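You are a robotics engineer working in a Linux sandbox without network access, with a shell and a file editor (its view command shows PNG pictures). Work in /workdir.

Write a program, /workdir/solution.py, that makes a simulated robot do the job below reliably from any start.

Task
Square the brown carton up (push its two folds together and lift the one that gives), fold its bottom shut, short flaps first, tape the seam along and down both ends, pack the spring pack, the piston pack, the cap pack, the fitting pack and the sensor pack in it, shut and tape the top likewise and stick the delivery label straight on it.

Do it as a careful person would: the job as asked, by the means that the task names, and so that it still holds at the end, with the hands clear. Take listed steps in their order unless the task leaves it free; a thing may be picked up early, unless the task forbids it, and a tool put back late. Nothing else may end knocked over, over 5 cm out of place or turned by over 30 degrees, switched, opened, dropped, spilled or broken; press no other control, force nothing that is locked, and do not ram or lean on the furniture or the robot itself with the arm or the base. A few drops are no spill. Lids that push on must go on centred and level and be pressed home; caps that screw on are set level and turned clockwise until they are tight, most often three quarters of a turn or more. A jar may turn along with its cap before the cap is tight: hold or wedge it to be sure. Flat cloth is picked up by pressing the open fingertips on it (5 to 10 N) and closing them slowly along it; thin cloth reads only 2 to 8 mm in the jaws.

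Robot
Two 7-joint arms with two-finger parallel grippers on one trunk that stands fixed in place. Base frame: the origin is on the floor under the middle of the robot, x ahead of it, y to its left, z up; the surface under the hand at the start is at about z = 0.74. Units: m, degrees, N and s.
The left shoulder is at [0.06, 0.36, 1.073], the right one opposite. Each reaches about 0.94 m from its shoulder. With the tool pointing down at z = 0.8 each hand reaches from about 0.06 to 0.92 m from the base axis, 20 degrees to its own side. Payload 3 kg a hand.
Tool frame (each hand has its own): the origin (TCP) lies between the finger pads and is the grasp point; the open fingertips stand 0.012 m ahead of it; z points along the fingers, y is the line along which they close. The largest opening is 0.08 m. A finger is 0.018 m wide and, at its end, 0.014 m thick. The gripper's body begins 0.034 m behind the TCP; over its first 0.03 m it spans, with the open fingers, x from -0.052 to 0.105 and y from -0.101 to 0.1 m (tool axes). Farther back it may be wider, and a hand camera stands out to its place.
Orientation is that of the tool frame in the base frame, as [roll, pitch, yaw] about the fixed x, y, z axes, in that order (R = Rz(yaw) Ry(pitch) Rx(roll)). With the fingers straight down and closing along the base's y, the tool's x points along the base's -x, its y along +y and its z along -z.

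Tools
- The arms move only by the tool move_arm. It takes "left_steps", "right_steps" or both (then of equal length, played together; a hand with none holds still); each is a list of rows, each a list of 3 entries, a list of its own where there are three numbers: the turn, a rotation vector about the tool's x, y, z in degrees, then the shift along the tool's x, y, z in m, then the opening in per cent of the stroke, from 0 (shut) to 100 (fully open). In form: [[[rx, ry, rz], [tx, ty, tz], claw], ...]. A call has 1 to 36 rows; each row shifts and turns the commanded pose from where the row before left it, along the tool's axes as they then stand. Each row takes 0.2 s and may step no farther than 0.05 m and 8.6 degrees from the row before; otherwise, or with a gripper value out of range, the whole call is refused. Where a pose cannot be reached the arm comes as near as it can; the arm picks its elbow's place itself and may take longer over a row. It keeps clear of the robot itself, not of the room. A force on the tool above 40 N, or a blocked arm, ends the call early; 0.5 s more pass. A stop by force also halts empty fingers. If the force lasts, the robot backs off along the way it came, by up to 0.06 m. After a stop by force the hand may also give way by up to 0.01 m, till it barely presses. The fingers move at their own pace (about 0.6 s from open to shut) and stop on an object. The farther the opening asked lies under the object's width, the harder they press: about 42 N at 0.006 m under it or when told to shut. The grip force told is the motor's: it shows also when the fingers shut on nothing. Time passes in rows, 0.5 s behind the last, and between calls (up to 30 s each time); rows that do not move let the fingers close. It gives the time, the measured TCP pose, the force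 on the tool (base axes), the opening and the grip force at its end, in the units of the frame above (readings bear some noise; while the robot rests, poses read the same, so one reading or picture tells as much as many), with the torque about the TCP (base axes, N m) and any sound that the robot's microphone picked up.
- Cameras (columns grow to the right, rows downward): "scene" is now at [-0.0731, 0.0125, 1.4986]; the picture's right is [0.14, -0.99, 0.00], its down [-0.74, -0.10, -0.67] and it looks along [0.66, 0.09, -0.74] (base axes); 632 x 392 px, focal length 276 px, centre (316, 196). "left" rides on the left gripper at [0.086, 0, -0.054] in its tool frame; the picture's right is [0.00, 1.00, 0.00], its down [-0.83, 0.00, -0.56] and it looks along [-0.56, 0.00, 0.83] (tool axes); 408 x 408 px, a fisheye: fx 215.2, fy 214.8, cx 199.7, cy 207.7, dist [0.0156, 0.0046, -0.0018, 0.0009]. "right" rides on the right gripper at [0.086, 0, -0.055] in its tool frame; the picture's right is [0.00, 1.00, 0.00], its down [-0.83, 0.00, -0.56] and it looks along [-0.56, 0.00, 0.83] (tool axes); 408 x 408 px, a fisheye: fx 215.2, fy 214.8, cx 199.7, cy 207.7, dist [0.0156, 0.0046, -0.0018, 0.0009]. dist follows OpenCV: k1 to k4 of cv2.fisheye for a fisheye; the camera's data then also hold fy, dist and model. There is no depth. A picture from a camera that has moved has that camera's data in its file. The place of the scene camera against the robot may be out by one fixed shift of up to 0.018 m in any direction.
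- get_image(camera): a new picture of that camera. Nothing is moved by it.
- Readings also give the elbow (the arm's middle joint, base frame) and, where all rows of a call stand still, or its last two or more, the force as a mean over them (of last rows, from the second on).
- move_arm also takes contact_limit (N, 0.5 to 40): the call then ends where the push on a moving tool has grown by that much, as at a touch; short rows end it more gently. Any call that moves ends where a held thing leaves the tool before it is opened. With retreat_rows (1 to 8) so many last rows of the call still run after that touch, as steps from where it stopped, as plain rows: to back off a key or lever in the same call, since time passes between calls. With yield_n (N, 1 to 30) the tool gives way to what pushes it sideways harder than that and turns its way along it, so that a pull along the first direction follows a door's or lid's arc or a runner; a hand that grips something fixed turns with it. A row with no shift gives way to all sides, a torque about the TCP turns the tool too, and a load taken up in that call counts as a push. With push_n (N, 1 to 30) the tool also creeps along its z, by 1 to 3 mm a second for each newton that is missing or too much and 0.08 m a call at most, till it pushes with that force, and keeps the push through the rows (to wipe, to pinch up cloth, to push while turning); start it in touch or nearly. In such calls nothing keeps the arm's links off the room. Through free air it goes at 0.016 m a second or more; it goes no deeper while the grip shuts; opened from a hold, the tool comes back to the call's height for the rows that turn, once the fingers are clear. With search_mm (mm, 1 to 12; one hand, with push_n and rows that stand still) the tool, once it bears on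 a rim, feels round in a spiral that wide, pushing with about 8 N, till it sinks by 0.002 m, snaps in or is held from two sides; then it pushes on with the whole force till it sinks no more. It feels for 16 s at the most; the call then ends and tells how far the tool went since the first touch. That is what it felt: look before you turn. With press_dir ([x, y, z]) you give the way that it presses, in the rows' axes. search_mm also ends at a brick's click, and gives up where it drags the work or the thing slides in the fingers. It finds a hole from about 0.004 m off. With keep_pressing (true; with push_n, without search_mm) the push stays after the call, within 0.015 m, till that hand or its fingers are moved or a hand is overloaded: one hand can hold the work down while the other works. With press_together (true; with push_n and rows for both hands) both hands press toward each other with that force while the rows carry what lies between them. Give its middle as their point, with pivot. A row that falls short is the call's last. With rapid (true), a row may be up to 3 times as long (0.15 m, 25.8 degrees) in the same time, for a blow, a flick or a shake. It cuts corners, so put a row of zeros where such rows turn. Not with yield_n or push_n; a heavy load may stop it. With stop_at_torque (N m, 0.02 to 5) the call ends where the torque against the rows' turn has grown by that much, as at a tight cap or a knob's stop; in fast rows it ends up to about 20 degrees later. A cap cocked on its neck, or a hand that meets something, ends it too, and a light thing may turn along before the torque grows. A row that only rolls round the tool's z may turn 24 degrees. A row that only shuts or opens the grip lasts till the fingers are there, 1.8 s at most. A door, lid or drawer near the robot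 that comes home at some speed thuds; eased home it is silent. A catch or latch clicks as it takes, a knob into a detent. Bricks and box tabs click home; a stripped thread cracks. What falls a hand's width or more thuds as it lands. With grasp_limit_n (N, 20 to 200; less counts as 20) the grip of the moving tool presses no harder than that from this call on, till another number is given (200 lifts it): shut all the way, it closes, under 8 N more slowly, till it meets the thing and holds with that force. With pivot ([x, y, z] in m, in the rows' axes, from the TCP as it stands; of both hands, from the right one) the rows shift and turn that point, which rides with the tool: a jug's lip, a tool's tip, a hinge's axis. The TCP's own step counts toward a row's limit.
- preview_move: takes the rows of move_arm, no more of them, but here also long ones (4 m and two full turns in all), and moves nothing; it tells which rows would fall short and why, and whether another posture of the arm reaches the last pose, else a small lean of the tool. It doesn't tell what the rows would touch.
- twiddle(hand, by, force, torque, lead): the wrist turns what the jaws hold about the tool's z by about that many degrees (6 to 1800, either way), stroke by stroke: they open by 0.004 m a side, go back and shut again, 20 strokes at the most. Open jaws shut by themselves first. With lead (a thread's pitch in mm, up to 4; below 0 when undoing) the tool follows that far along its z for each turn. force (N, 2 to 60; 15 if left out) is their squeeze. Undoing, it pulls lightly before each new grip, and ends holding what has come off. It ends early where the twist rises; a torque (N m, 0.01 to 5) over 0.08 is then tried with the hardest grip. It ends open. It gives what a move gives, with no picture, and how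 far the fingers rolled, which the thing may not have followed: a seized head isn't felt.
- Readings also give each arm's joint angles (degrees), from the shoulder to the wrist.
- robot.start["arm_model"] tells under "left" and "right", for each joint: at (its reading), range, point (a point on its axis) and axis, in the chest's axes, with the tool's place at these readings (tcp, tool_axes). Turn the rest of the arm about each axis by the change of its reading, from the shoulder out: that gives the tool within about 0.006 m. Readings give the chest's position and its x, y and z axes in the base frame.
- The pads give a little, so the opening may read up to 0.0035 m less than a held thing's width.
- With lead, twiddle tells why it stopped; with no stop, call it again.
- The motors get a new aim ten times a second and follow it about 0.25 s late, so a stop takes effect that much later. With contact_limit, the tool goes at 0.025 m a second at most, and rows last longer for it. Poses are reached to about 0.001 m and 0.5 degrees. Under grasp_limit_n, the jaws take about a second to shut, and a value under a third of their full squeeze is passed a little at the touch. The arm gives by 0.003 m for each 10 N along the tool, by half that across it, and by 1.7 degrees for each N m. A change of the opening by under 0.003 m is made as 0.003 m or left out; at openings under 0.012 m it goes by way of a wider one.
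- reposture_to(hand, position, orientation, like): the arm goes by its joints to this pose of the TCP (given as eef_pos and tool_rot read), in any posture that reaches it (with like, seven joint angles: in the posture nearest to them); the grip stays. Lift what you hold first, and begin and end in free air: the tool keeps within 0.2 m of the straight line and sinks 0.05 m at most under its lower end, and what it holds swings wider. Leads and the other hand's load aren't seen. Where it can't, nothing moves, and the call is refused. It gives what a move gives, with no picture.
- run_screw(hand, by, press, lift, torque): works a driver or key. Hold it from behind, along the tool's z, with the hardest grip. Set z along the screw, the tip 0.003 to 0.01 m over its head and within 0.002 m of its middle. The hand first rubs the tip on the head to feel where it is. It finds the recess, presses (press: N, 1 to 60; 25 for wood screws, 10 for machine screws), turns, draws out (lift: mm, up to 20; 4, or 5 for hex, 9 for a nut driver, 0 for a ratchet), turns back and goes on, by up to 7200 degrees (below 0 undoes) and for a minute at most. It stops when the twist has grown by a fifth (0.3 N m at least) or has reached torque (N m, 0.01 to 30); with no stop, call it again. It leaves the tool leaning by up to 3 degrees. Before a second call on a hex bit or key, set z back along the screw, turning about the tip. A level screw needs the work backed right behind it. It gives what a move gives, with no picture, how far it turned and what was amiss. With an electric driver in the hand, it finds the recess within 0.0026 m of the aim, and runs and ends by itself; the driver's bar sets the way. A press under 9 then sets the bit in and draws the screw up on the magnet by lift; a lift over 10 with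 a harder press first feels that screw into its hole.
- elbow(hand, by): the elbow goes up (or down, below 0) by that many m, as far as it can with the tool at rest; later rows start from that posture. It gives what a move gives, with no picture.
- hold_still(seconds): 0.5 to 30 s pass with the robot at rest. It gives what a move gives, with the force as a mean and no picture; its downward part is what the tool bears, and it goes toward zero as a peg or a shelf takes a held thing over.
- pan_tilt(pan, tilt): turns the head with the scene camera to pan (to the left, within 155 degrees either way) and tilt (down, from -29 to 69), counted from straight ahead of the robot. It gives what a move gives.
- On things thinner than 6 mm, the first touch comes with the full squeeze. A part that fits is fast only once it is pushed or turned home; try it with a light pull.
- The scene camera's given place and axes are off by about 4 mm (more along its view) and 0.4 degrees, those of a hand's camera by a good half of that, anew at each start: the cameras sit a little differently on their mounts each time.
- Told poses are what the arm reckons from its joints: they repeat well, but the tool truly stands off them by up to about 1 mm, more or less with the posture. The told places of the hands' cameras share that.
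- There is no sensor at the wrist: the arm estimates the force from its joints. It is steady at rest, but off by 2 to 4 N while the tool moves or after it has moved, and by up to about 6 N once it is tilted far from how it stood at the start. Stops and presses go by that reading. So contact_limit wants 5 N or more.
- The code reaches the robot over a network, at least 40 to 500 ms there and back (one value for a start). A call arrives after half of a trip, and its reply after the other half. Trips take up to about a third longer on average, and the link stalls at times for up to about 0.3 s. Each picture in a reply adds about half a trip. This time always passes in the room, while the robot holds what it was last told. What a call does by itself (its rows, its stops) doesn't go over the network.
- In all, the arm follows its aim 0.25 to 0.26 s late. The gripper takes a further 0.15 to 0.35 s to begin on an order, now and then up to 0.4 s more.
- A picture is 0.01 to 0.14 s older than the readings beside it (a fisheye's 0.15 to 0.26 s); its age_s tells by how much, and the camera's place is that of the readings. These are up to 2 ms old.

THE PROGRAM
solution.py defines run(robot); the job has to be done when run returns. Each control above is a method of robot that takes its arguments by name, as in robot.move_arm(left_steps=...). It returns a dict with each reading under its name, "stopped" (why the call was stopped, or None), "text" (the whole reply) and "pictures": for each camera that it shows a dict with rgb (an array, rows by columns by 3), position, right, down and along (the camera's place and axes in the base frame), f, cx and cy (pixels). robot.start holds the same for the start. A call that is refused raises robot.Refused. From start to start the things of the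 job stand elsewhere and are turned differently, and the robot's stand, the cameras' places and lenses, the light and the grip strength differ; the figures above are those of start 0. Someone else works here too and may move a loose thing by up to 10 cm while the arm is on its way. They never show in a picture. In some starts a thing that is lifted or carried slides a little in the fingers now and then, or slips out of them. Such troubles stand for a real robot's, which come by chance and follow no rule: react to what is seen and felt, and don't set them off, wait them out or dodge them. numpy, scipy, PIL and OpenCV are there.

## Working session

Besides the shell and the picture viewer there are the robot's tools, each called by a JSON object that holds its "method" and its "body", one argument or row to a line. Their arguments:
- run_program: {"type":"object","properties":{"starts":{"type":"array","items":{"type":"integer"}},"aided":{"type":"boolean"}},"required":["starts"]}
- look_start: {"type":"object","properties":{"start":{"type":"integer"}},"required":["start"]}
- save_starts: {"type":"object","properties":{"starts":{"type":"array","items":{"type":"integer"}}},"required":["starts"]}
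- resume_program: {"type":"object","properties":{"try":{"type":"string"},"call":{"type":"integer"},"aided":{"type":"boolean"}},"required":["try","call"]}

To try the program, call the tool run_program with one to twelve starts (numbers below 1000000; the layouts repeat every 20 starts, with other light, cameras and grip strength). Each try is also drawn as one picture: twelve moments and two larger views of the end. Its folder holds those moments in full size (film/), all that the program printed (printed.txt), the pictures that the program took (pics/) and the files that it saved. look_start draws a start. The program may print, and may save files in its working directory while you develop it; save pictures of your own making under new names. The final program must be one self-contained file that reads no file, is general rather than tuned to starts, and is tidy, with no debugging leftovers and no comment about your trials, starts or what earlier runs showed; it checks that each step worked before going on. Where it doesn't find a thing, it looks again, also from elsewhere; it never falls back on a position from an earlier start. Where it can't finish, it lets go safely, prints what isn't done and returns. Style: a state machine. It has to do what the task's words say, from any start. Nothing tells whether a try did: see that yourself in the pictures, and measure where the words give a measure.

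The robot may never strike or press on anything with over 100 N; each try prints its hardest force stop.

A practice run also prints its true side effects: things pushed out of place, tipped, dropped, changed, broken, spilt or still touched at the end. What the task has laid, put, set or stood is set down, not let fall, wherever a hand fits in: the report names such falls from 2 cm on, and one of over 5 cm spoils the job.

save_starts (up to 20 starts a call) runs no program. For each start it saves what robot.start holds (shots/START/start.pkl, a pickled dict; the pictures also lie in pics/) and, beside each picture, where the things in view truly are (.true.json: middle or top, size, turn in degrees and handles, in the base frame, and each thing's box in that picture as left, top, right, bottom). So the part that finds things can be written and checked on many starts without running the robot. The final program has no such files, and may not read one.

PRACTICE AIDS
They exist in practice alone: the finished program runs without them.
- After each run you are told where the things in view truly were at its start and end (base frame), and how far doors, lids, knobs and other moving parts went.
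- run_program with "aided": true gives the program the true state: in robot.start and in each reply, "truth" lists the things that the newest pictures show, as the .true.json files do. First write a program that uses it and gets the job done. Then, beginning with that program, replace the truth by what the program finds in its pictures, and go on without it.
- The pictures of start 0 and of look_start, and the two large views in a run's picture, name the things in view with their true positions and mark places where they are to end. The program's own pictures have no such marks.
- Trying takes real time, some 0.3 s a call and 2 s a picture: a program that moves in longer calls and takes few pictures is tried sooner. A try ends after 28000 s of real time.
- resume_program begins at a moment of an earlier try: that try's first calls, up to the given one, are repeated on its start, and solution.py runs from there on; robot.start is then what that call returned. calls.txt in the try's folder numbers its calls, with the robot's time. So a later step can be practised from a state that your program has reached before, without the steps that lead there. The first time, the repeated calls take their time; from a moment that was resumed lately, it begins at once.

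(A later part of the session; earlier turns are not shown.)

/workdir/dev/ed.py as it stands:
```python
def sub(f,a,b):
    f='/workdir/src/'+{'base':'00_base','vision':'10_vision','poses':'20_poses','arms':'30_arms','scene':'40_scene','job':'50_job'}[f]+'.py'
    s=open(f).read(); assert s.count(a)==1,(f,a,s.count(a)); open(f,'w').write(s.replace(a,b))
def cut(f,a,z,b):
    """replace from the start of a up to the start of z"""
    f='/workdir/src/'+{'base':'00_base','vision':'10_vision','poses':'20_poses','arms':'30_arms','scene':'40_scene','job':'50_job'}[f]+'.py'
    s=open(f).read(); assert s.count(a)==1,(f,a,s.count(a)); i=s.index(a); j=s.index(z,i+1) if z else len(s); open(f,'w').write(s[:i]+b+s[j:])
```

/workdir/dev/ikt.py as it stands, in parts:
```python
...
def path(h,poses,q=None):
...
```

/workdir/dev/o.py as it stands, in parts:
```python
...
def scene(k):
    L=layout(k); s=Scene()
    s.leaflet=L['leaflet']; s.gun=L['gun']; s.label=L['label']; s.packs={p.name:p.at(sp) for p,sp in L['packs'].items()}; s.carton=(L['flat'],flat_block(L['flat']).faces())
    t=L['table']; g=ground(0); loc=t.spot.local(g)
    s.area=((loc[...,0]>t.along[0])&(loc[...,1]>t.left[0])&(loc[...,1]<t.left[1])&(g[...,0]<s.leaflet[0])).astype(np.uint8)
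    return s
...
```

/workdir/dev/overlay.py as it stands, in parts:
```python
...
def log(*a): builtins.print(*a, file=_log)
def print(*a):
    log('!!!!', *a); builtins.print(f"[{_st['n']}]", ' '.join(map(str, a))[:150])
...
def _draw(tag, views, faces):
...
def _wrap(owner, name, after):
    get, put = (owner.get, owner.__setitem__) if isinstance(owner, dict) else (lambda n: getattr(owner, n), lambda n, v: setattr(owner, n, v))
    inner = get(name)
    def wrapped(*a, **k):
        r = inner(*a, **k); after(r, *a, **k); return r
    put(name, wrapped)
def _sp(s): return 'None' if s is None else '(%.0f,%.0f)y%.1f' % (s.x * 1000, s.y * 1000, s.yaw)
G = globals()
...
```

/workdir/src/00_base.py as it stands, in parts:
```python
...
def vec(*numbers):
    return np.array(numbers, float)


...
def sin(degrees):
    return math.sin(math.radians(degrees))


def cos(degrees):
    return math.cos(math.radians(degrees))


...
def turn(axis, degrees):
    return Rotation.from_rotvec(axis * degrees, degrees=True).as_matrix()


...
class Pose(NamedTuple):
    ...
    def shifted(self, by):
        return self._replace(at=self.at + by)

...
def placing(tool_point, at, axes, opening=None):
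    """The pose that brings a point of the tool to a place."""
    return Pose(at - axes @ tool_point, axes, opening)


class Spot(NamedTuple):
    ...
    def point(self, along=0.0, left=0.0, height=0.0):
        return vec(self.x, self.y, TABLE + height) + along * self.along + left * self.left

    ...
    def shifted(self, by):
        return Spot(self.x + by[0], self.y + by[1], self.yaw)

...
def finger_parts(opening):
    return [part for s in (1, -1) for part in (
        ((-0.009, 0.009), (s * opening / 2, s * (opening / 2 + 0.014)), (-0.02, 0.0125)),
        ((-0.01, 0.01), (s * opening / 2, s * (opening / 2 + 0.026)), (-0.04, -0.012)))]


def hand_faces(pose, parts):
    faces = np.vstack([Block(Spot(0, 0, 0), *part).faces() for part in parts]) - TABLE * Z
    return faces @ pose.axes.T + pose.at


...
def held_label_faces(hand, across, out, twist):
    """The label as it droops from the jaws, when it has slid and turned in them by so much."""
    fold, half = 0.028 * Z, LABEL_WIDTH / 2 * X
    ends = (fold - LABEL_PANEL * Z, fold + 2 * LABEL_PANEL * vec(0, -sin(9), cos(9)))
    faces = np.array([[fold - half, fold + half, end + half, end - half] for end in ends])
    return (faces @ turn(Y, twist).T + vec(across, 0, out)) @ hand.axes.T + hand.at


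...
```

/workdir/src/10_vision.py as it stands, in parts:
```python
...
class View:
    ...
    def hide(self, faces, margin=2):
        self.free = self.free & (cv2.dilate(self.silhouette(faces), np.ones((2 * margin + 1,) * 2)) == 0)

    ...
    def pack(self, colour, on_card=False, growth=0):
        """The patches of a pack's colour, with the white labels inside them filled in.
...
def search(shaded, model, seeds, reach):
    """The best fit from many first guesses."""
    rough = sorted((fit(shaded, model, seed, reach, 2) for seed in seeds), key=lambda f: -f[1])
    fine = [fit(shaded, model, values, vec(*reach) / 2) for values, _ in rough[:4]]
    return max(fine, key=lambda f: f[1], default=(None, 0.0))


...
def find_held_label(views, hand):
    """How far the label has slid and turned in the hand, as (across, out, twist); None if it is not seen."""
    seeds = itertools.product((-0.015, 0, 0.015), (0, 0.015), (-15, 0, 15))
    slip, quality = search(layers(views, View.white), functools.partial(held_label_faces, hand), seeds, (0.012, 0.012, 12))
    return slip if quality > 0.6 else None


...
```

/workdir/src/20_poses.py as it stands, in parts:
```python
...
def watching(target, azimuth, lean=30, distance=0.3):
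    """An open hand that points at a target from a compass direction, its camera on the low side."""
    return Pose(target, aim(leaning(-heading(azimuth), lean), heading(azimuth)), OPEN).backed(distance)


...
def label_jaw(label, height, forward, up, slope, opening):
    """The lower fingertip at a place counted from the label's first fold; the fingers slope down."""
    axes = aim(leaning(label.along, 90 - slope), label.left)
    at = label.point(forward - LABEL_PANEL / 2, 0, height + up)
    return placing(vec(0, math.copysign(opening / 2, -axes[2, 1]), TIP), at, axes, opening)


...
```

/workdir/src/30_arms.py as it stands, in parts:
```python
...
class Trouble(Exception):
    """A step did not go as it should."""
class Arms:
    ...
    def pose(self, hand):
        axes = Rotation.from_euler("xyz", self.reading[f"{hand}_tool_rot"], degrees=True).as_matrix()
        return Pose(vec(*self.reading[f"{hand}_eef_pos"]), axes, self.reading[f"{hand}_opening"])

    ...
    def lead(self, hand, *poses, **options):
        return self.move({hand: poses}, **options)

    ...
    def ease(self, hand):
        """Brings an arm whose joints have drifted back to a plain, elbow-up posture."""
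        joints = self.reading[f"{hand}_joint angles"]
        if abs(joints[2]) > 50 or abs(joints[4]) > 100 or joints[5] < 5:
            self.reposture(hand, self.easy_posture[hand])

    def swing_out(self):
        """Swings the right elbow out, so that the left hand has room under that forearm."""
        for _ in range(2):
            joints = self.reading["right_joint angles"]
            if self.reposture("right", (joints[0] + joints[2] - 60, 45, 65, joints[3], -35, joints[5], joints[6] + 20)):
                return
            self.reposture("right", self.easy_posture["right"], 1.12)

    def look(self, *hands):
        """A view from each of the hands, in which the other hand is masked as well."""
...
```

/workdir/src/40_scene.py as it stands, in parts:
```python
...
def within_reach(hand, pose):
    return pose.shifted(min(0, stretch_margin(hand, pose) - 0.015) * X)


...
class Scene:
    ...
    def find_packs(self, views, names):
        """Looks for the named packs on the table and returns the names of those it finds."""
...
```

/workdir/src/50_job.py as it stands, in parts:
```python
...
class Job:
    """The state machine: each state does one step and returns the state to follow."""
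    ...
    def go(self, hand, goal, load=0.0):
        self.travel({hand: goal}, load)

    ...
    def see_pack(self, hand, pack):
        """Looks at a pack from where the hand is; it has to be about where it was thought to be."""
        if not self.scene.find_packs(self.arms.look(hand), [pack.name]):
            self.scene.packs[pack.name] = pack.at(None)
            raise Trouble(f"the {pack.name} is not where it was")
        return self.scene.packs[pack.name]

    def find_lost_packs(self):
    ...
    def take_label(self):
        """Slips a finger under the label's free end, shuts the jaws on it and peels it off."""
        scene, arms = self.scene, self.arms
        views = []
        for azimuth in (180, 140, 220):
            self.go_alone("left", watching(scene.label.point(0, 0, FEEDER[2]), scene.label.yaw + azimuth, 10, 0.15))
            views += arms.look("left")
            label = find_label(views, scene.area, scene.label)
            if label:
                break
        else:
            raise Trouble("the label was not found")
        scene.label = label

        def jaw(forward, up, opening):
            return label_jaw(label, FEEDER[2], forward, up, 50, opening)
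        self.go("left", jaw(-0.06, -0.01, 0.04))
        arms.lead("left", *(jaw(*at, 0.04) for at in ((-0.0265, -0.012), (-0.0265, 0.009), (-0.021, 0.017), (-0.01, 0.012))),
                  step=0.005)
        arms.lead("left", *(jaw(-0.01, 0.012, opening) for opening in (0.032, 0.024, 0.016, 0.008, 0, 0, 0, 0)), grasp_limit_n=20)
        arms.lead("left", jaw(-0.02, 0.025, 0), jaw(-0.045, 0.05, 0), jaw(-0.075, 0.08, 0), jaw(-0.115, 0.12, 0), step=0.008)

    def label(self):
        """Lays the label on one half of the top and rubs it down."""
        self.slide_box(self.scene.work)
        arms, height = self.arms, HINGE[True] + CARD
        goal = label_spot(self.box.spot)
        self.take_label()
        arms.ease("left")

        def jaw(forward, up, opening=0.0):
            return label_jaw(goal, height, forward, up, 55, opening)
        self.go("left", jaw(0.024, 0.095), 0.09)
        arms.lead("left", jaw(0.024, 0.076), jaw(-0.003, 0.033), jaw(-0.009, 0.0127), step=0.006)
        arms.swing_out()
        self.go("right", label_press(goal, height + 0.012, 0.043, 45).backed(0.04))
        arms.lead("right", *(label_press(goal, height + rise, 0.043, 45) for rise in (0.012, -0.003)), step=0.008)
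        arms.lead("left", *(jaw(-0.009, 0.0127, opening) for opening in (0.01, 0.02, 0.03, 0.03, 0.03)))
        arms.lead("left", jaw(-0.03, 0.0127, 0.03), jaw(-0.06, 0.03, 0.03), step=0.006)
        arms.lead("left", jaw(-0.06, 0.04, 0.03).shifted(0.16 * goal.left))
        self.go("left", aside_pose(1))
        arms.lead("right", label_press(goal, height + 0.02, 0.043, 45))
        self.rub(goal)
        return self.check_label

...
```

View /tmp/m.jpg

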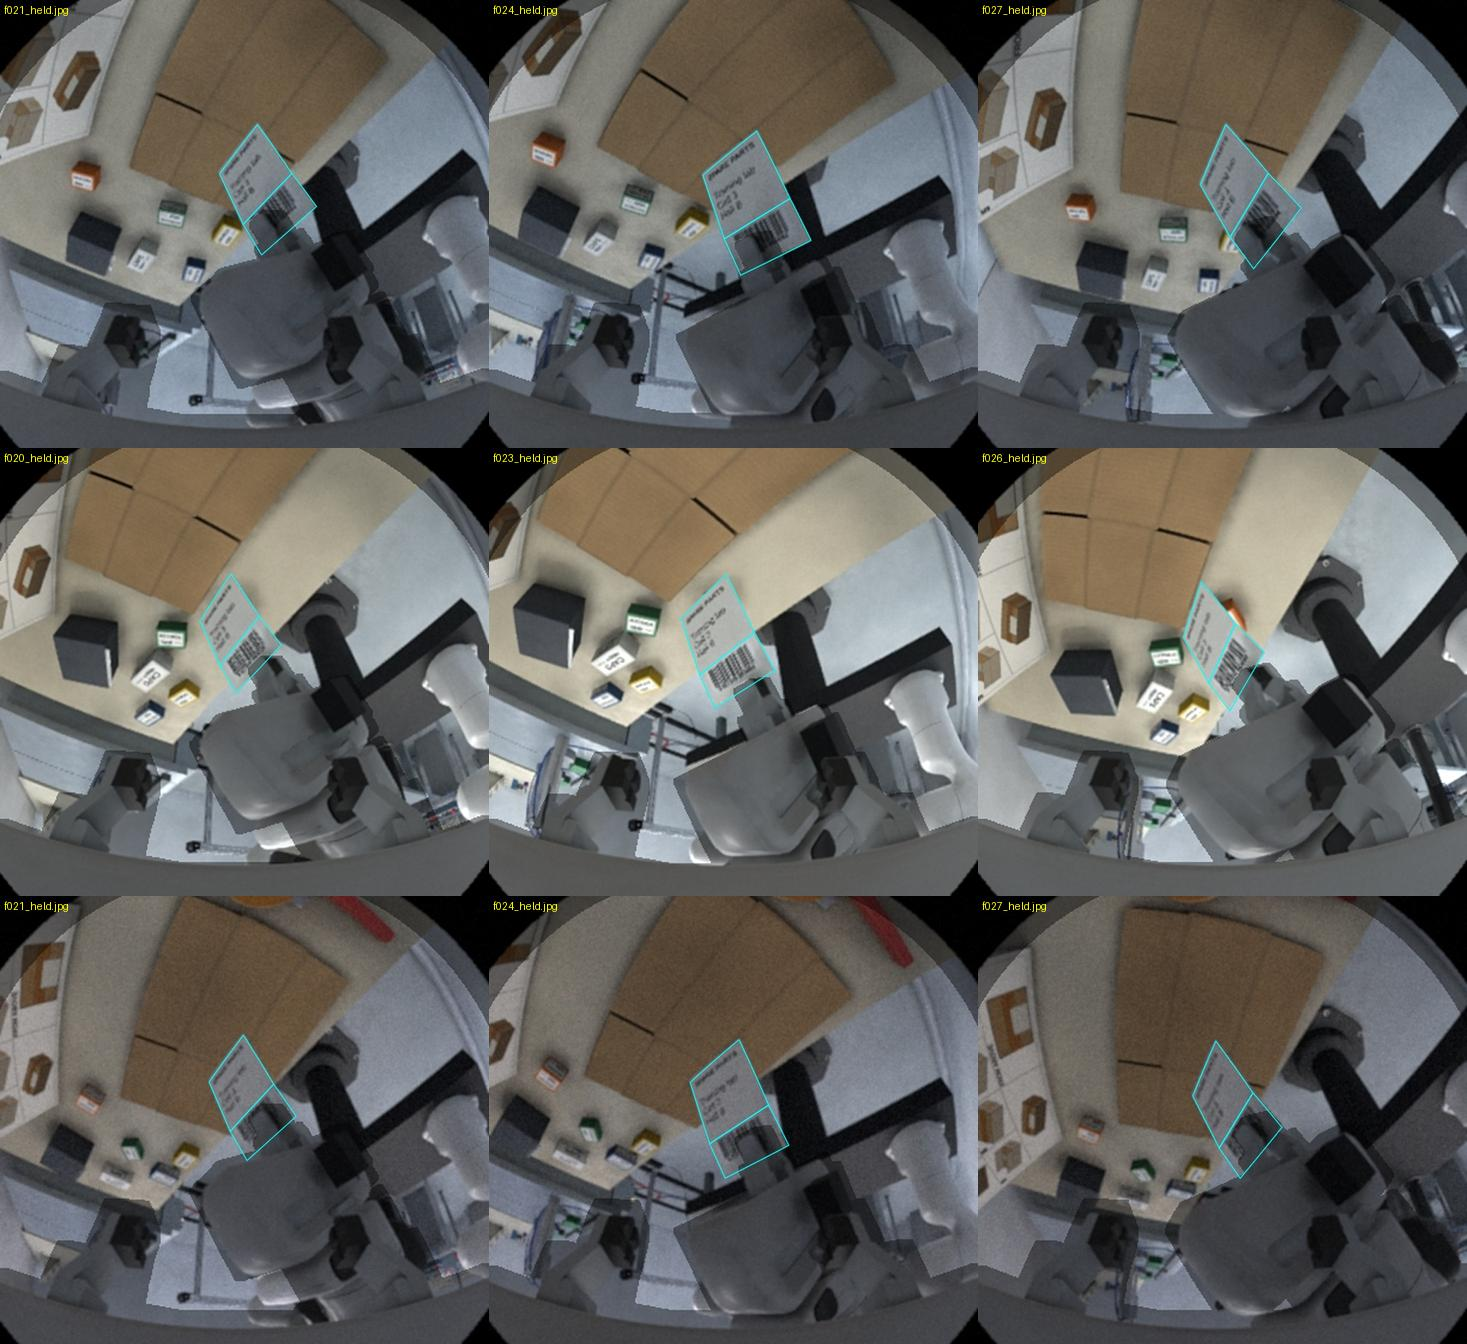

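```bash
cd /workdir && python3 - <<'E'
import glob,re,math,numpy as np
es=[]
for r in sorted(glob.glob('runs/07[2458]_start*')):
    L=open(r+'/log.txt').read()
    m=re.search(r'take_label>look.*\n   SEE label \((\d+),(-?\d+)\)y(\S+)',L); t=re.search(r'delivery_label=\((\d+),(-?\d+)',L)
    if m and t:
        a=math.radians(float(m[3])); d=np.array([int(m[1])-int(t[1]),int(m[2])-int(t[2])])
        es.append((d@[math.cos(a),math.sin(a)],d@[-math.sin(a),math.cos(a)]))
es=np.array(es); print(len(es),es.mean(0),es.std(0),np.sort(es[:,0]).round(1))
E
python3 - <<'E'
import sys; sys.path.insert(0,'dev')
from ed import *
sub('job','''((-0.0265, -0.012), (-0.0265, 0.009), (-0.021, 0.017), (-0.01, 0.012))''','''((-0.0265, -0.012), (-0.0265, 0.003), (-0.013, 0.023), (-0.01, 0.012))''')
sub('job','''    def label(self):''','''    def see_held_label(self, middle):
        """Looks from the right how the label hangs in the left hand, about that middle."""
        arms, views = self.arms, []
        arms.swing_out()
        for azimuth in (-56, -40, -75):
            self.go("right", within_reach("right", watching(middle, self.box.spot.yaw + azimuth, 15, 0.2)))
            views += arms.look("right")
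            views[-1].hide(hand_faces(arms.pose("left"), finger_parts(0.0)))
            slip = find_held_label(views, arms.pose("left"))
            if slip is not None:
                return slip * (abs(slip) > (0.004, 0.004, 2.5))
        raise Trouble("the label is not in the hand")

    def label(self):''')
sub('job','''        arms.ease("left")

        def jaw(forward, up, opening=0.0):
            return label_jaw(goal, height, forward, up, 55, opening)
        self.go("left", jaw(0.024, 0.095), 0.09)
        arms.lead("left", jaw(0.024, 0.076), jaw(-0.003, 0.033), jaw(-0.009, 0.0127), step=0.006)
        arms.swing_out()
''','''        arms.ease("left")
        self.go("left", label_jaw(goal, height, 0.024, 0.115, 55, 0.0), 0.11)
        across, out, twist = self.see_held_label(goal.point(0.035, 0, height + 0.07))

        def jaw(forward, up, opening=0.0):
            at, axes, _ = label_jaw(goal, height, forward, up, 55, opening)
            return placing(vec(across, 0, max(out, 0)), at, axes @ turn(Y, -twist), opening)
        arms.lead("left", jaw(0.024, 0.1), jaw(0.024, 0.076), jaw(-0.003, 0.033), jaw(-0.009, 0.0127), step=0.006)
''')
E
cat > dev/x_label.py <<'E'

def _test(self):
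    import random
    err = vec(ERRS[round(1e3 * self.scene.label.x) % len(ERRS)], 0, 0)
    inner = G['find_label']
    def fl(*a):
        r = inner(*a); r = r.shifted(err[0] * r.along); log('ERR', err, _sp(r)); return r
    G['find_label'] = fl
    self.take_label()
    raise Halt
Job.clear = _test
ERRS = (-0.004, -0.005)
E
./build extra=dev/x_label.py trouble=0 >/dev/null
```

```text
25 [-0.8123518  -0.78410471] [1.95076853 1.37104577] [-4.8 -4.  -3.  -2.6 -2.2 -2.  -2.  -2.  -2.  -1.9 -1.8 -1.5 -1.  -0.7
 -0.3 -0.2  0.   0.   0.8  0.9  1.   1.2  2.   2.9  3. ]
```

{"method": "run_program", "body": {
  "starts": [62,42,64,88],
  "aided": true
}}

```text
start 62: the program ran to its end; ended at 42 s after 15 calls; force stops 0; side effects: sp label is still touched; picture: runs/080_start62/film.png
truly, at the start (base frame, m): brown carton middle [0.615, -0.161, 0.742], turned -86.0 degrees; spring pack middle [0.501, -0.001, 0.756], turned -85.0 degrees; brown carton inside top [0.571, -0.163, 0.823], turned -86.0 degrees; piston pack middle [0.496, 0.17, 0.755], turned 104.0 degrees; cap pack middle [0.633, 0.18, 0.761], turned -95.0 degrees; fitting pack middle [0.62, 0.019, 0.755], turned 17.0 degrees; sensor pack middle [0.813, 0.016, 0.758], turned -169.0 degrees; delivery label middle [0.729, 0.196, 0.815], turned -90.0 degrees; brown carton back bottom flap middle [0.534, -0.326, 0.751], turned to 0.0 degrees (shut 90.0, open 0.0); brown carton back wall middle [0.625, -0.32, 0.751], turned to 178.0 degrees (shut 90.0, open 0.0); brown carton front bottom flap middle [0.524, -0.166, 0.742], turned to 0.0 degrees (shut 90.0, open 0.0); brown carton left bottom flap middle [0.525, -0.126, 0.748], turned to 0.0 degrees (shut 90.0, open 0.0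); brown carton left wall middle [0.613, -0.12, 0.748], turned to 2.0 degrees (shut 90.0, open 0.0); brown carton back top flap middle [0.717, -0.314, 0.751], turned to 0.0 degrees (shut 90.0, open 0.0); label feeder middle [0.755, 0.196, 0.777], turned -90.0 degrees; brown carton front top flap middle [0.706, -0.155, 0.742], turned to 0.0 degrees (shut 90.0, open 0.0)
truly, at the end (base frame, m): brown carton middle [0.615, -0.161, 0.742], turned -86.0 degrees; spring pack middle [0.501, -0.001, 0.756], turned -85.0 degrees; brown carton inside top [0.571, -0.163, 0.823], turned -86.0 degrees; piston pack middle [0.496, 0.17, 0.755], turned 104.0 degrees; cap pack middle [0.633, 0.18, 0.761], turned -95.0 degrees; fitting pack middle [0.62, 0.019, 0.755], turned 17.0 degrees; sensor pack middle [0.813, 0.016, 0.758], turned -169.0 degrees; delivery label middle [0.606, 0.196, 0.899], turned -90.0 degrees; label feeder middle [0.755, 0.196, 0.777], turned -90.0 degrees; brown carton left wall middle [0.613, -0.12, 0.748], turned to 2.0 degrees (shut 90.0, open 0.0); red tape gun middle [0.644, -0.528, 0.769], turned 5.0 degrees; brown carton left bottom flap middle [0.525, -0.126, 0.748], turned to 0.0 degrees (shut 90.0, open 0.0); brown carton left top flap middle [0.7, -0.115, 0.748], turned to 0.0 degrees (shut 90.0, open 0.0); brown carton back bottom flap middle [0.534, -0.326, 0.751], turned to 0.0 degrees (shut 90.0, open 0.0); brown carton back wall middle [0.625, -0.32, 0.751], turned to 178.0 degrees (shut 90.0, open 0.0); brown carton front bottom flap middle [0.524, -0.166, 0.742], turned to 0.0 degrees (shut 90.0, open 0.0)
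truly, parts that move: brown carton back bottom flap turns from 90 (shut) to 0 (open) degrees: 0 at the start, 0 to 0 on the way, 0 at the end; brown carton back wall turns from 90 (shut) to 0 (open) degrees: 178 at the start, 178 to 178 on the way, 178 at the end; brown carton front bottom flap turns from 90 (shut) to 0 (open) degrees: 0 at the start, 0 to 0 on the way, 0 at the end; brown carton left bottom flap turns from 90 (shut) to 0 (open) degrees: 0 at the start, 0 to 0 on the way, 0 at the end; brown carton left wall turns from 90 (shut) to 0 (open) degrees: 2 at the start, 2 to 2 on the way, 2 at the end; brown carton back top flap turns from 90 (shut) to 0 (open) degrees: 0 at the start, 0 to 0 on the way, 0 at the end; brown carton front top flap turns from 90 (shut) to 0 (open) degrees: 0 at the start, 0 to 0 on the way, 0 at the end; brown carton left top flap turns from 90 (shut) to 0 (open) degrees: 0 at the start, 0 to 0 on the way, 0 at the end
[15] halted
[15] real 89 s

start 42: the program ran to its end; ended at 43 s after 15 calls; force stops 0; side effects: sp label is still touched; picture: runs/080_start42/film.png
truly, at the start (base frame, m): brown carton middle [0.615, -0.161, 0.742], turned -86.0 degrees; spring pack middle [0.501, -0.001, 0.756], turned -85.0 degrees; brown carton inside top [0.571, -0.163, 0.823], turned -86.0 degrees; piston pack middle [0.496, 0.17, 0.755], turned 104.0 degrees; cap pack middle [0.633, 0.18, 0.761], turned -95.0 degrees; fitting pack middle [0.62, 0.019, 0.755], turned 17.0 degrees; sensor pack middle [0.813, 0.016, 0.758], turned -169.0 degrees; delivery label middle [0.729, 0.196, 0.815], turned -90.0 degrees; label feeder middle [0.755, 0.196, 0.777], turned -90.0 degrees; brown carton back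 bottom flap middle [0.534, -0.326, 0.751], turned to 0.0 degrees (shut 90.0, open 0.0); brown carton front bottom flap middle [0.524, -0.166, 0.742], turned to 0.0 degrees (shut 90.0, open 0.0); brown carton left bottom flap middle [0.525, -0.126, 0.748], turned to 0.0 degrees (shut 90.0, open 0.0); brown carton back wall middle [0.625, -0.32, 0.751], turned to 178.0 degrees (shut 90.0, open 0.0); brown carton left wall middle [0.613, -0.12, 0.748], turned to 2.0 degrees (shut 90.0, open 0.0); brown carton back top flap middle [0.717, -0.314, 0.751], turned to 0.0 degrees (shut 90.0, open 0.0); brown carton front top flap middle [0.706, -0.155, 0.742], turned to 0.0 degrees (shut 90.0, open 0.0)
truly, at the end (base frame, m): brown carton middle [0.615, -0.161, 0.742], turned -86.0 degrees; spring pack middle [0.501, -0.001, 0.756], turned -85.0 degrees; brown carton inside top [0.571, -0.163, 0.823], turned -86.0 degrees; piston pack middle [0.496, 0.17, 0.755], turned 104.0 degrees; cap pack middle [0.633, 0.18, 0.761], turned -95.0 degrees; fitting pack middle [0.62, 0.019, 0.755], turned 17.0 degrees; sensor pack middle [0.813, 0.016, 0.758], turned -169.0 degrees; delivery label middle [0.61, 0.195, 0.898], turned -90.0 degrees; label feeder middle [0.755, 0.196, 0.777], turned -90.0 degrees; red tape gun middle [0.644, -0.528, 0.769], turned 5.0 degrees; brown carton left wall middle [0.613, -0.12, 0.748], turned to 2.0 degrees (shut 90.0, open 0.0); brown carton left bottom flap middle [0.525, -0.126, 0.748], turned to 0.0 degrees (shut 90.0, open 0.0); brown carton left top flap middle [0.7, -0.115, 0.748], turned to 0.0 degrees (shut 90.0, open 0.0); brown carton back bottom flap middle [0.534, -0.326, 0.751], turned to 0.0 degrees (shut 90.0, open 0.0); brown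 carton back wall middle [0.625, -0.32, 0.751], turned to 178.0 degrees (shut 90.0, open 0.0); brown carton front bottom flap middle [0.524, -0.166, 0.742], turned to 0.0 degrees (shut 90.0, open 0.0)
truly, parts that move: brown carton back bottom flap turns from 90 (shut) to 0 (open) degrees: 0 at the start, 0 to 0 on the way, 0 at the end; brown carton front bottom flap turns from 90 (shut) to 0 (open) degrees: 0 at the start, 0 to 0 on the way, 0 at the end; brown carton left bottom flap turns from 90 (shut) to 0 (open) degrees: 0 at the start, 0 to 0 on the way, 0 at the end; brown carton back wall turns from 90 (shut) to 0 (open) degrees: 178 at the start, 178 to 178 on the way, 178 at the end; brown carton left wall turns from 90 (shut) to 0 (open) degrees: 2 at the start, 2 to 2 on the way, 2 at the end; brown carton back top flap turns from 90 (shut) to 0 (open) degrees: 0 at the start, 0 to 0 on the way, 0 at the end; brown carton front top flap turns from 90 (shut) to 0 (open) degrees: 0 at the start, 0 to 0 on the way, 0 at the end; brown carton left top flap turns from 90 (shut) to 0 (open) degrees: 0 at the start, 0 to 0 on the way, 0 at the end
[15] halted
[15] real 93 s

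start 64: the program ran to its end; ended at 52 s after 15 calls; force stops 0; side effects: sp label is still touched; picture: runs/080_start64/film.png
truly, at the start (base frame, m): brown carton middle [0.626, -0.078, 0.742], turned -83.0 degrees; spring pack middle [0.544, 0.136, 0.756], turned -92.0 degrees; brown carton inside top [0.581, -0.084, 0.823], turned -83.0 degrees; piston pack middle [0.558, 0.247, 0.755], turned -7.0 degrees; cap pack middle [0.678, 0.334, 0.761], turned -5.0 degrees; fitting pack middle [0.667, 0.191, 0.755], turned 125.0 degrees; sensor pack middle [0.8, 0.081, 0.758], turned -12.0 degrees; delivery label middle [0.804, 0.301, 0.815], turned -105.0 degrees; brown carton back bottom flap middle [0.554, -0.248, 0.751], turned to 0.0 degrees (shut 90.0, open 0.0); brown carton back wall middle [0.645, -0.237, 0.751], turned to 178.0 degrees (shut 90.0, open 0.0); brown carton front bottom flap middle [0.535, -0.089, 0.742], turned to 0.0 degrees (shut 90.0, open 0.0); brown carton left bottom flap middle [0.534, -0.049, 0.748], turned to 0.0 degrees (shut 90.0, open 0.0); brown carton back top flap middle [0.736, -0.226, 0.751], turned to 0.0 degrees (shut 90.0, open 0.0); brown carton left wall middle [0.621, -0.039, 0.748], turned to 2.0 degrees (shut 90.0, open 0.0); brown carton front top flap middle [0.716, -0.067, 0.742], turned to 0.0 degrees (shut 90.0, open 0.0); brown carton left top flap middle [0.708, -0.028, 0.748], turned to 0.0 degrees (shut 90.0, open 0.0)
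truly, at the end (base frame, m): brown carton middle [0.626, -0.078, 0.742], turned -83.0 degrees; spring pack middle [0.544, 0.136, 0.756], turned -92.0 degrees; brown carton inside top [0.581, -0.084, 0.823], turned -83.0 degrees; piston pack middle [0.558, 0.247, 0.755], turned -7.0 degrees; cap pack middle [0.678, 0.334, 0.761], turned -5.0 degrees; fitting pack middle [0.667, 0.191, 0.755], turned 125.0 degrees; sensor pack middle [0.8, 0.081, 0.758], turned -12.0 degrees; delivery label middle [0.689, 0.332, 0.899], turned -105.0 degrees; label feeder middle [0.829, 0.294, 0.777], turned -105.0 degrees; red tape gun middle [0.694, -0.428, 0.769], turned 5.0 degrees; brown carton left top flap middle [0.708, -0.028, 0.748], turned to 0.0 degrees (shut 90.0, open 0.0); brown carton left wall middle [0.621, -0.039, 0.748], turned to 2.0 degrees (shut 90.0, open 0.0); brown carton back bottom flap middle [0.554, -0.248, 0.751], turned to 0.0 degrees (shut 90.0, open 0.0)
truly, parts that move: brown carton back bottom flap turns from 90 (shut) to 0 (open) degrees: 0 at the start, 0 to 0 on the way, 0 at the end; brown carton back wall turns from 90 (shut) to 0 (open) degrees: 178 at the start, 178 to 178 on the way, 178 at the end; brown carton front bottom flap turns from 90 (shut) to 0 (open) degrees: 0 at the start, 0 to 0 on the way, 0 at the end; brown carton left bottom flap turns from 90 (shut) to 0 (open) degrees: 0 at the start, 0 to 0 on the way, 0 at the end; brown carton back top flap turns from 90 (shut) to 0 (open) degrees: 0 at the start, 0 to 0 on the way, 0 at the end; brown carton left wall turns from 90 (shut) to 0 (open) degrees: 2 at the start, 2 to 2 on the way, 2 at the end; brown carton front top flap turns from 90 (shut) to 0 (open) degrees: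 0 at the start, 0 to 0 on the way, 0 at the end; brown carton left top flap turns from 90 (shut) to 0 (open) degrees: 0 at the start, 0 to 0 on the way, 0 at the end
[15] halted
[15] real 101 s

start 88: the program ran to its end; ended at 48 s after 15 calls; force stops 0; side effects: sp label is still touched; picture: runs/080_start88/film.png
truly, at the start (base frame, m): brown carton middle [0.774, -0.212, 0.742], turned -89.0 degrees; spring pack middle [0.567, 0.096, 0.756], turned -109.0 degrees; brown carton inside top [0.729, -0.213, 0.823], turned -89.0 degrees; piston pack middle [0.612, 0.221, 0.755], turned 73.0 degrees; cap pack middle [0.66, 0.062, 0.761], turned 75.0 degrees; fitting pack middle [0.658, -0.043, 0.755], turned -154.0 degrees; sensor pack middle [0.579, -0.147, 0.758], turned 139.0 degrees; delivery label middle [0.77, 0.056, 0.815], turned -74.0 degrees; brown carton back bottom flap middle [0.685, -0.373, 0.751], turned to 0.0 degrees (shut 90.0, open 0.0); brown carton front bottom flap middle [0.683, -0.214, 0.742], turned to 0.0 degrees (shut 90.0, open 0.0); brown carton left bottom flap middle [0.686, -0.173, 0.748], turned to 0.0 degrees (shut 90.0, open 0.0); label feeder middle [0.795, 0.064, 0.777], turned -74.0 degrees; brown carton back wall middle [0.776, -0.372, 0.751], turned to 178.0 degrees (shut 90.0, open 0.0); brown carton left wall middle [0.773, -0.172, 0.748], turned to 2.0 degrees (shut 90.0, open 0.0); red tape gun middle [0.694, -0.578, 0.769], turned 5.0 degrees; brown carton back top flap middle [0.868, -0.371, 0.751], turned to 0.0 degrees (shut 90.0, open 0.0)
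truly, at the end (base frame, m): brown carton middle [0.774, -0.212, 0.742], turned -89.0 degrees; spring pack middle [0.567, 0.096, 0.756], turned -109.0 degrees; brown carton inside top [0.729, -0.213, 0.823], turned -89.0 degrees; piston pack middle [0.612, 0.221, 0.755], turned 73.0 degrees; cap pack middle [0.66, 0.062, 0.761], turned 75.0 degrees; fitting pack middle [0.658, -0.043, 0.755], turned -154.0 degrees; sensor pack middle [0.579, -0.147, 0.758], turned 139.0 degrees; delivery label middle [0.656, 0.022, 0.9], turned -74.0 degrees; label feeder middle [0.795, 0.064, 0.777], turned -74.0 degrees; brown carton left bottom flap middle [0.686, -0.173, 0.748], turned to 0.0 degrees (shut 90.0, open 0.0); brown carton left wall middle [0.773, -0.172, 0.748], turned to 2.0 degrees (shut 90.0, open 0.0); brown carton front bottom flap middle [0.683, -0.214, 0.742], turned to 0.0 degrees (shut 90.0, open 0.0); brown carton left top flap middle [0.861, -0.171, 0.748], turned to 0.0 degrees (shut 90.0, open 0.0); brown carton front top flap middle [0.865, -0.211, 0.742], turned to 0.0 degrees (shut 90.0, open 0.0); red tape gun middle [0.694, -0.578, 0.769], turned 5.0 degrees; brown carton back bottom flap middle [0.685, -0.373, 0.751], turned to 0.0 degrees (shut 90.0, open 0.0)
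truly, parts that move: brown carton back bottom flap turns from 90 (shut) to 0 (open) degrees: 0 at the start, 0 to 0 on the way, 0 at the end; brown carton front bottom flap turns from 90 (shut) to 0 (open) degrees: 0 at the start, 0 to 0 on the way, 0 at the end; brown carton left bottom flap turns from 90 (shut) to 0 (open) degrees: 0 at the start, 0 to 0 on the way, 0 at the end; brown carton back wall turns from 90 (shut) to 0 (open) degrees: 178 at the start, 178 to 178 on the way, 178 at the end; brown carton left wall turns from 90 (shut) to 0 (open) degrees: 2 at the start, 2 to 2 on the way, 2 at the end; brown carton back top flap turns from 90 (shut) to 0 (open) degrees: 0 at the start, 0 to 0 on the way, 0 at the end; brown carton left top flap turns from 90 (shut) to 0 (open) degrees: 0 at the start, 0 to 0 on the way, 0 at the end; brown carton front top flap turns from 90 (shut) to 0 (open) degrees: 0 at the start, 0 to 0 on the way, 0 at the end
[15] halted
[15] real 104 s
```

```bash
cd /workdir && for s in 62 42 64 88; do echo "== $s" $(grep -o "delivery_label=[^ ]*" runs/080_start$s/log.txt | head -1); grep -E "ERR|take_label:" runs/080_start$s/log.txt | sed -E 's/ C[_=][^ ]*//g; s/ (spring|piston|cap|fitting|sensor|label_feeder|red_tape_gun|carton_leaflet)=[^ ]*//g; s/^[0-9]+ [0-9]+s +//; s/_test>//' | cut -c1-130; done
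```

```text
== 62 delivery_label=(729,196,815)y-90
ERR [-0.005  0.     0.   ] (720,195)y0.0
take_label:2505 L(698,194,849)F(-2,3,2) delivery_label=(733,196,828)y-90
take_label:2505 L(687,195,840)F(7,3,6) miss5/1 o0.4/28N 
take_label:2505 L(578,195,943) o0.4/28N delivery_label=(606,196,899)y-90t59
== 42 delivery_label=(729,196,815)y-90
ERR [-0.005  0.     0.   ] (721,195)y-0.1
take_label:2505 L(699,196,848) delivery_label=(733,196,828)y-90
take_label:2505 L(686,196,840)F(1,2,5) miss4/0 o0.3/25N delivery_label=(725,196,838)y-90t49
take_label:2505 L(580,196,944)F(0,-1,-4) o0.4/26N delivery_label=(610,196,897)y-90t60
== 64 delivery_label=(804,301,815)y-105
ERR [-0.005  0.     0.   ] (797,302)y-15.4
take_label:2505 L(777,308,850) delivery_label=(809,299,829)y-105
take_label:2505 L(763,312,840) miss3/1 o0.2/31N delivery_label=(797,303,844)y-105t49
take_label:2505 L(661,340,944) o0.2/31N delivery_label=(689,332,899)y-105t59
== 88 delivery_label=(770,56,815)y-74
ERR [-0.004  0.     0.   ] (766,54)y16.2
take_label:2505 L(746,48,848) delivery_label=(775,58,829)y-74
take_label:2505 L(732,44,838)F(2,1,4) miss2/0 o0.4/26N delivery_label=(767,55,840)y-74t47
take_label:2505 L(631,14,943) o0.4/27N delivery_label=(656,22,900)y-74t59
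```

```bash
cd /workdir && python3 - <<'E'
import sys; sys.path.insert(0,'dev')
from ed import *
sub('job','''        """Looks at a pack from where the hand is; it has to be about where it was thought to be."""
        if not self.scene.find_packs(self.arms.look(hand), [pack.name]):
            self.scene.packs[pack.name] = pack.at(None)
            raise Trouble(f"the {pack.name} is not where it was")
        return self.scene.packs[pack.name]
''','''        """Looks at a pack from where the hand is and, if need be, from higher up."""
        if not self.scene.find_packs(self.arms.look(hand), [pack.name]):
            self.arms.lead(hand, self.arms.aims[hand].shifted(0.08 * Z))
            if not self.scene.find_packs(self.arms.look(hand), [pack.name]):
                self.scene.packs[pack.name] = pack.at(None)
                raise Trouble(f"the {pack.name} is not where it was")
        return self.scene.packs[pack.name]
''')
sub('job','''self.see_held_label(goal.point(0.035, 0, height + 0.07))''','''self.see_held_label(goal.point(0.035, 0, height + 0.075))''')
E
cat >> dev/overlay.py <<'E'
_wrap(G, 'find_held_label', lambda r, views, hand: (log('   SEE held label', r), _draw('held', views, [held_label_faces(hand, *r)] if r is not None else [])))
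E
grep -n "find_label_on" dev/mock.py; sed -n 1,200p dev/mock.py | grep -n "find_" | head -20
```

```text
51:find_carton=lambda v,f,g,a,sp:(g,a[0],1); find_gun=lambda v,g:(g,1,False); find_label=lambda v,a,g:g; find_label_on=lambda v,g,h:g; tape_cover=lambda *a:[1]
51:find_carton=lambda v,f,g,a,sp:(g,a[0],1); find_gun=lambda v,g:(g,1,False); find_label=lambda v,a,g:g; find_label_on=lambda v,g,h:g; tape_cover=lambda *a:[1]
52:find_packed=lambda v,p,b,t:None
53:Scene.find_packs=lambda s,v,n:list(n)
```

```bash
cd /workdir && sed -i '52s/$/; find_held_label=lambda v,h:vec(0,0,0)/' dev/mock.py && (timeout 280 python3 dev/mock.py 9 > /tmp/mock9.txt 2>&1 & timeout 280 python3 dev/mock.py 12 > /tmp/mock12.txt 2>&1; wait); tail -12 /tmp/mock9.txt; tail -12 /tmp/mock12.txt; ./build trouble=8 > /dev/null
```

```text
   label:745 {'box': (-0.003), 'hands': (0.013)}
   label:746 {'box': (-0.003)}
   label:747 {'box': (-0.003)}
   label:748 {'box': (-0.003)}
   label:749>go:62>travel:54 {'box': (-0.003)}
   label:751>rub:757 {'box': (-0.003)}
   label:751>rub:757 {'box': (-0.003)}
   label:751>rub:757 {'box': (-0.003)}
   ease right check_label:763>see_box:134>see_carton:107 [-116.   49.  129.  143.  -29.   52.  -19.]
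      -> [ 21. -30. -15. 144.  13.  48. -50.] 9
The job is done.
sim 802 calls 279 pics 71
   label:747 {'box': (-0.003)}
   label:748 {'box': (-0.003)}
   label:749>go:62>travel:54 {'box': (-0.003)}
   label:751>rub:757 {'box': (-0.003)}
   label:751>rub:757 {'box': (-0.003)}
   label:751>rub:757 {'box': (-0.003)}
   ease left check_label:763>see_box:134>see_carton:107 [-17.  -5.  61. 119.  11.  39. -12.]
      -> [ 24.  -3.  21. 120.   5.  38.  -8.] -1
   ease right check_label:763>see_box:134>see_carton:107 [-116.   51.  129.  144.  -30.   53.  -17.]
      -> [ 21. -32. -15. 145.  12.  48. -49.] 10
The job is done.
sim 835 calls 289 pics 73
```

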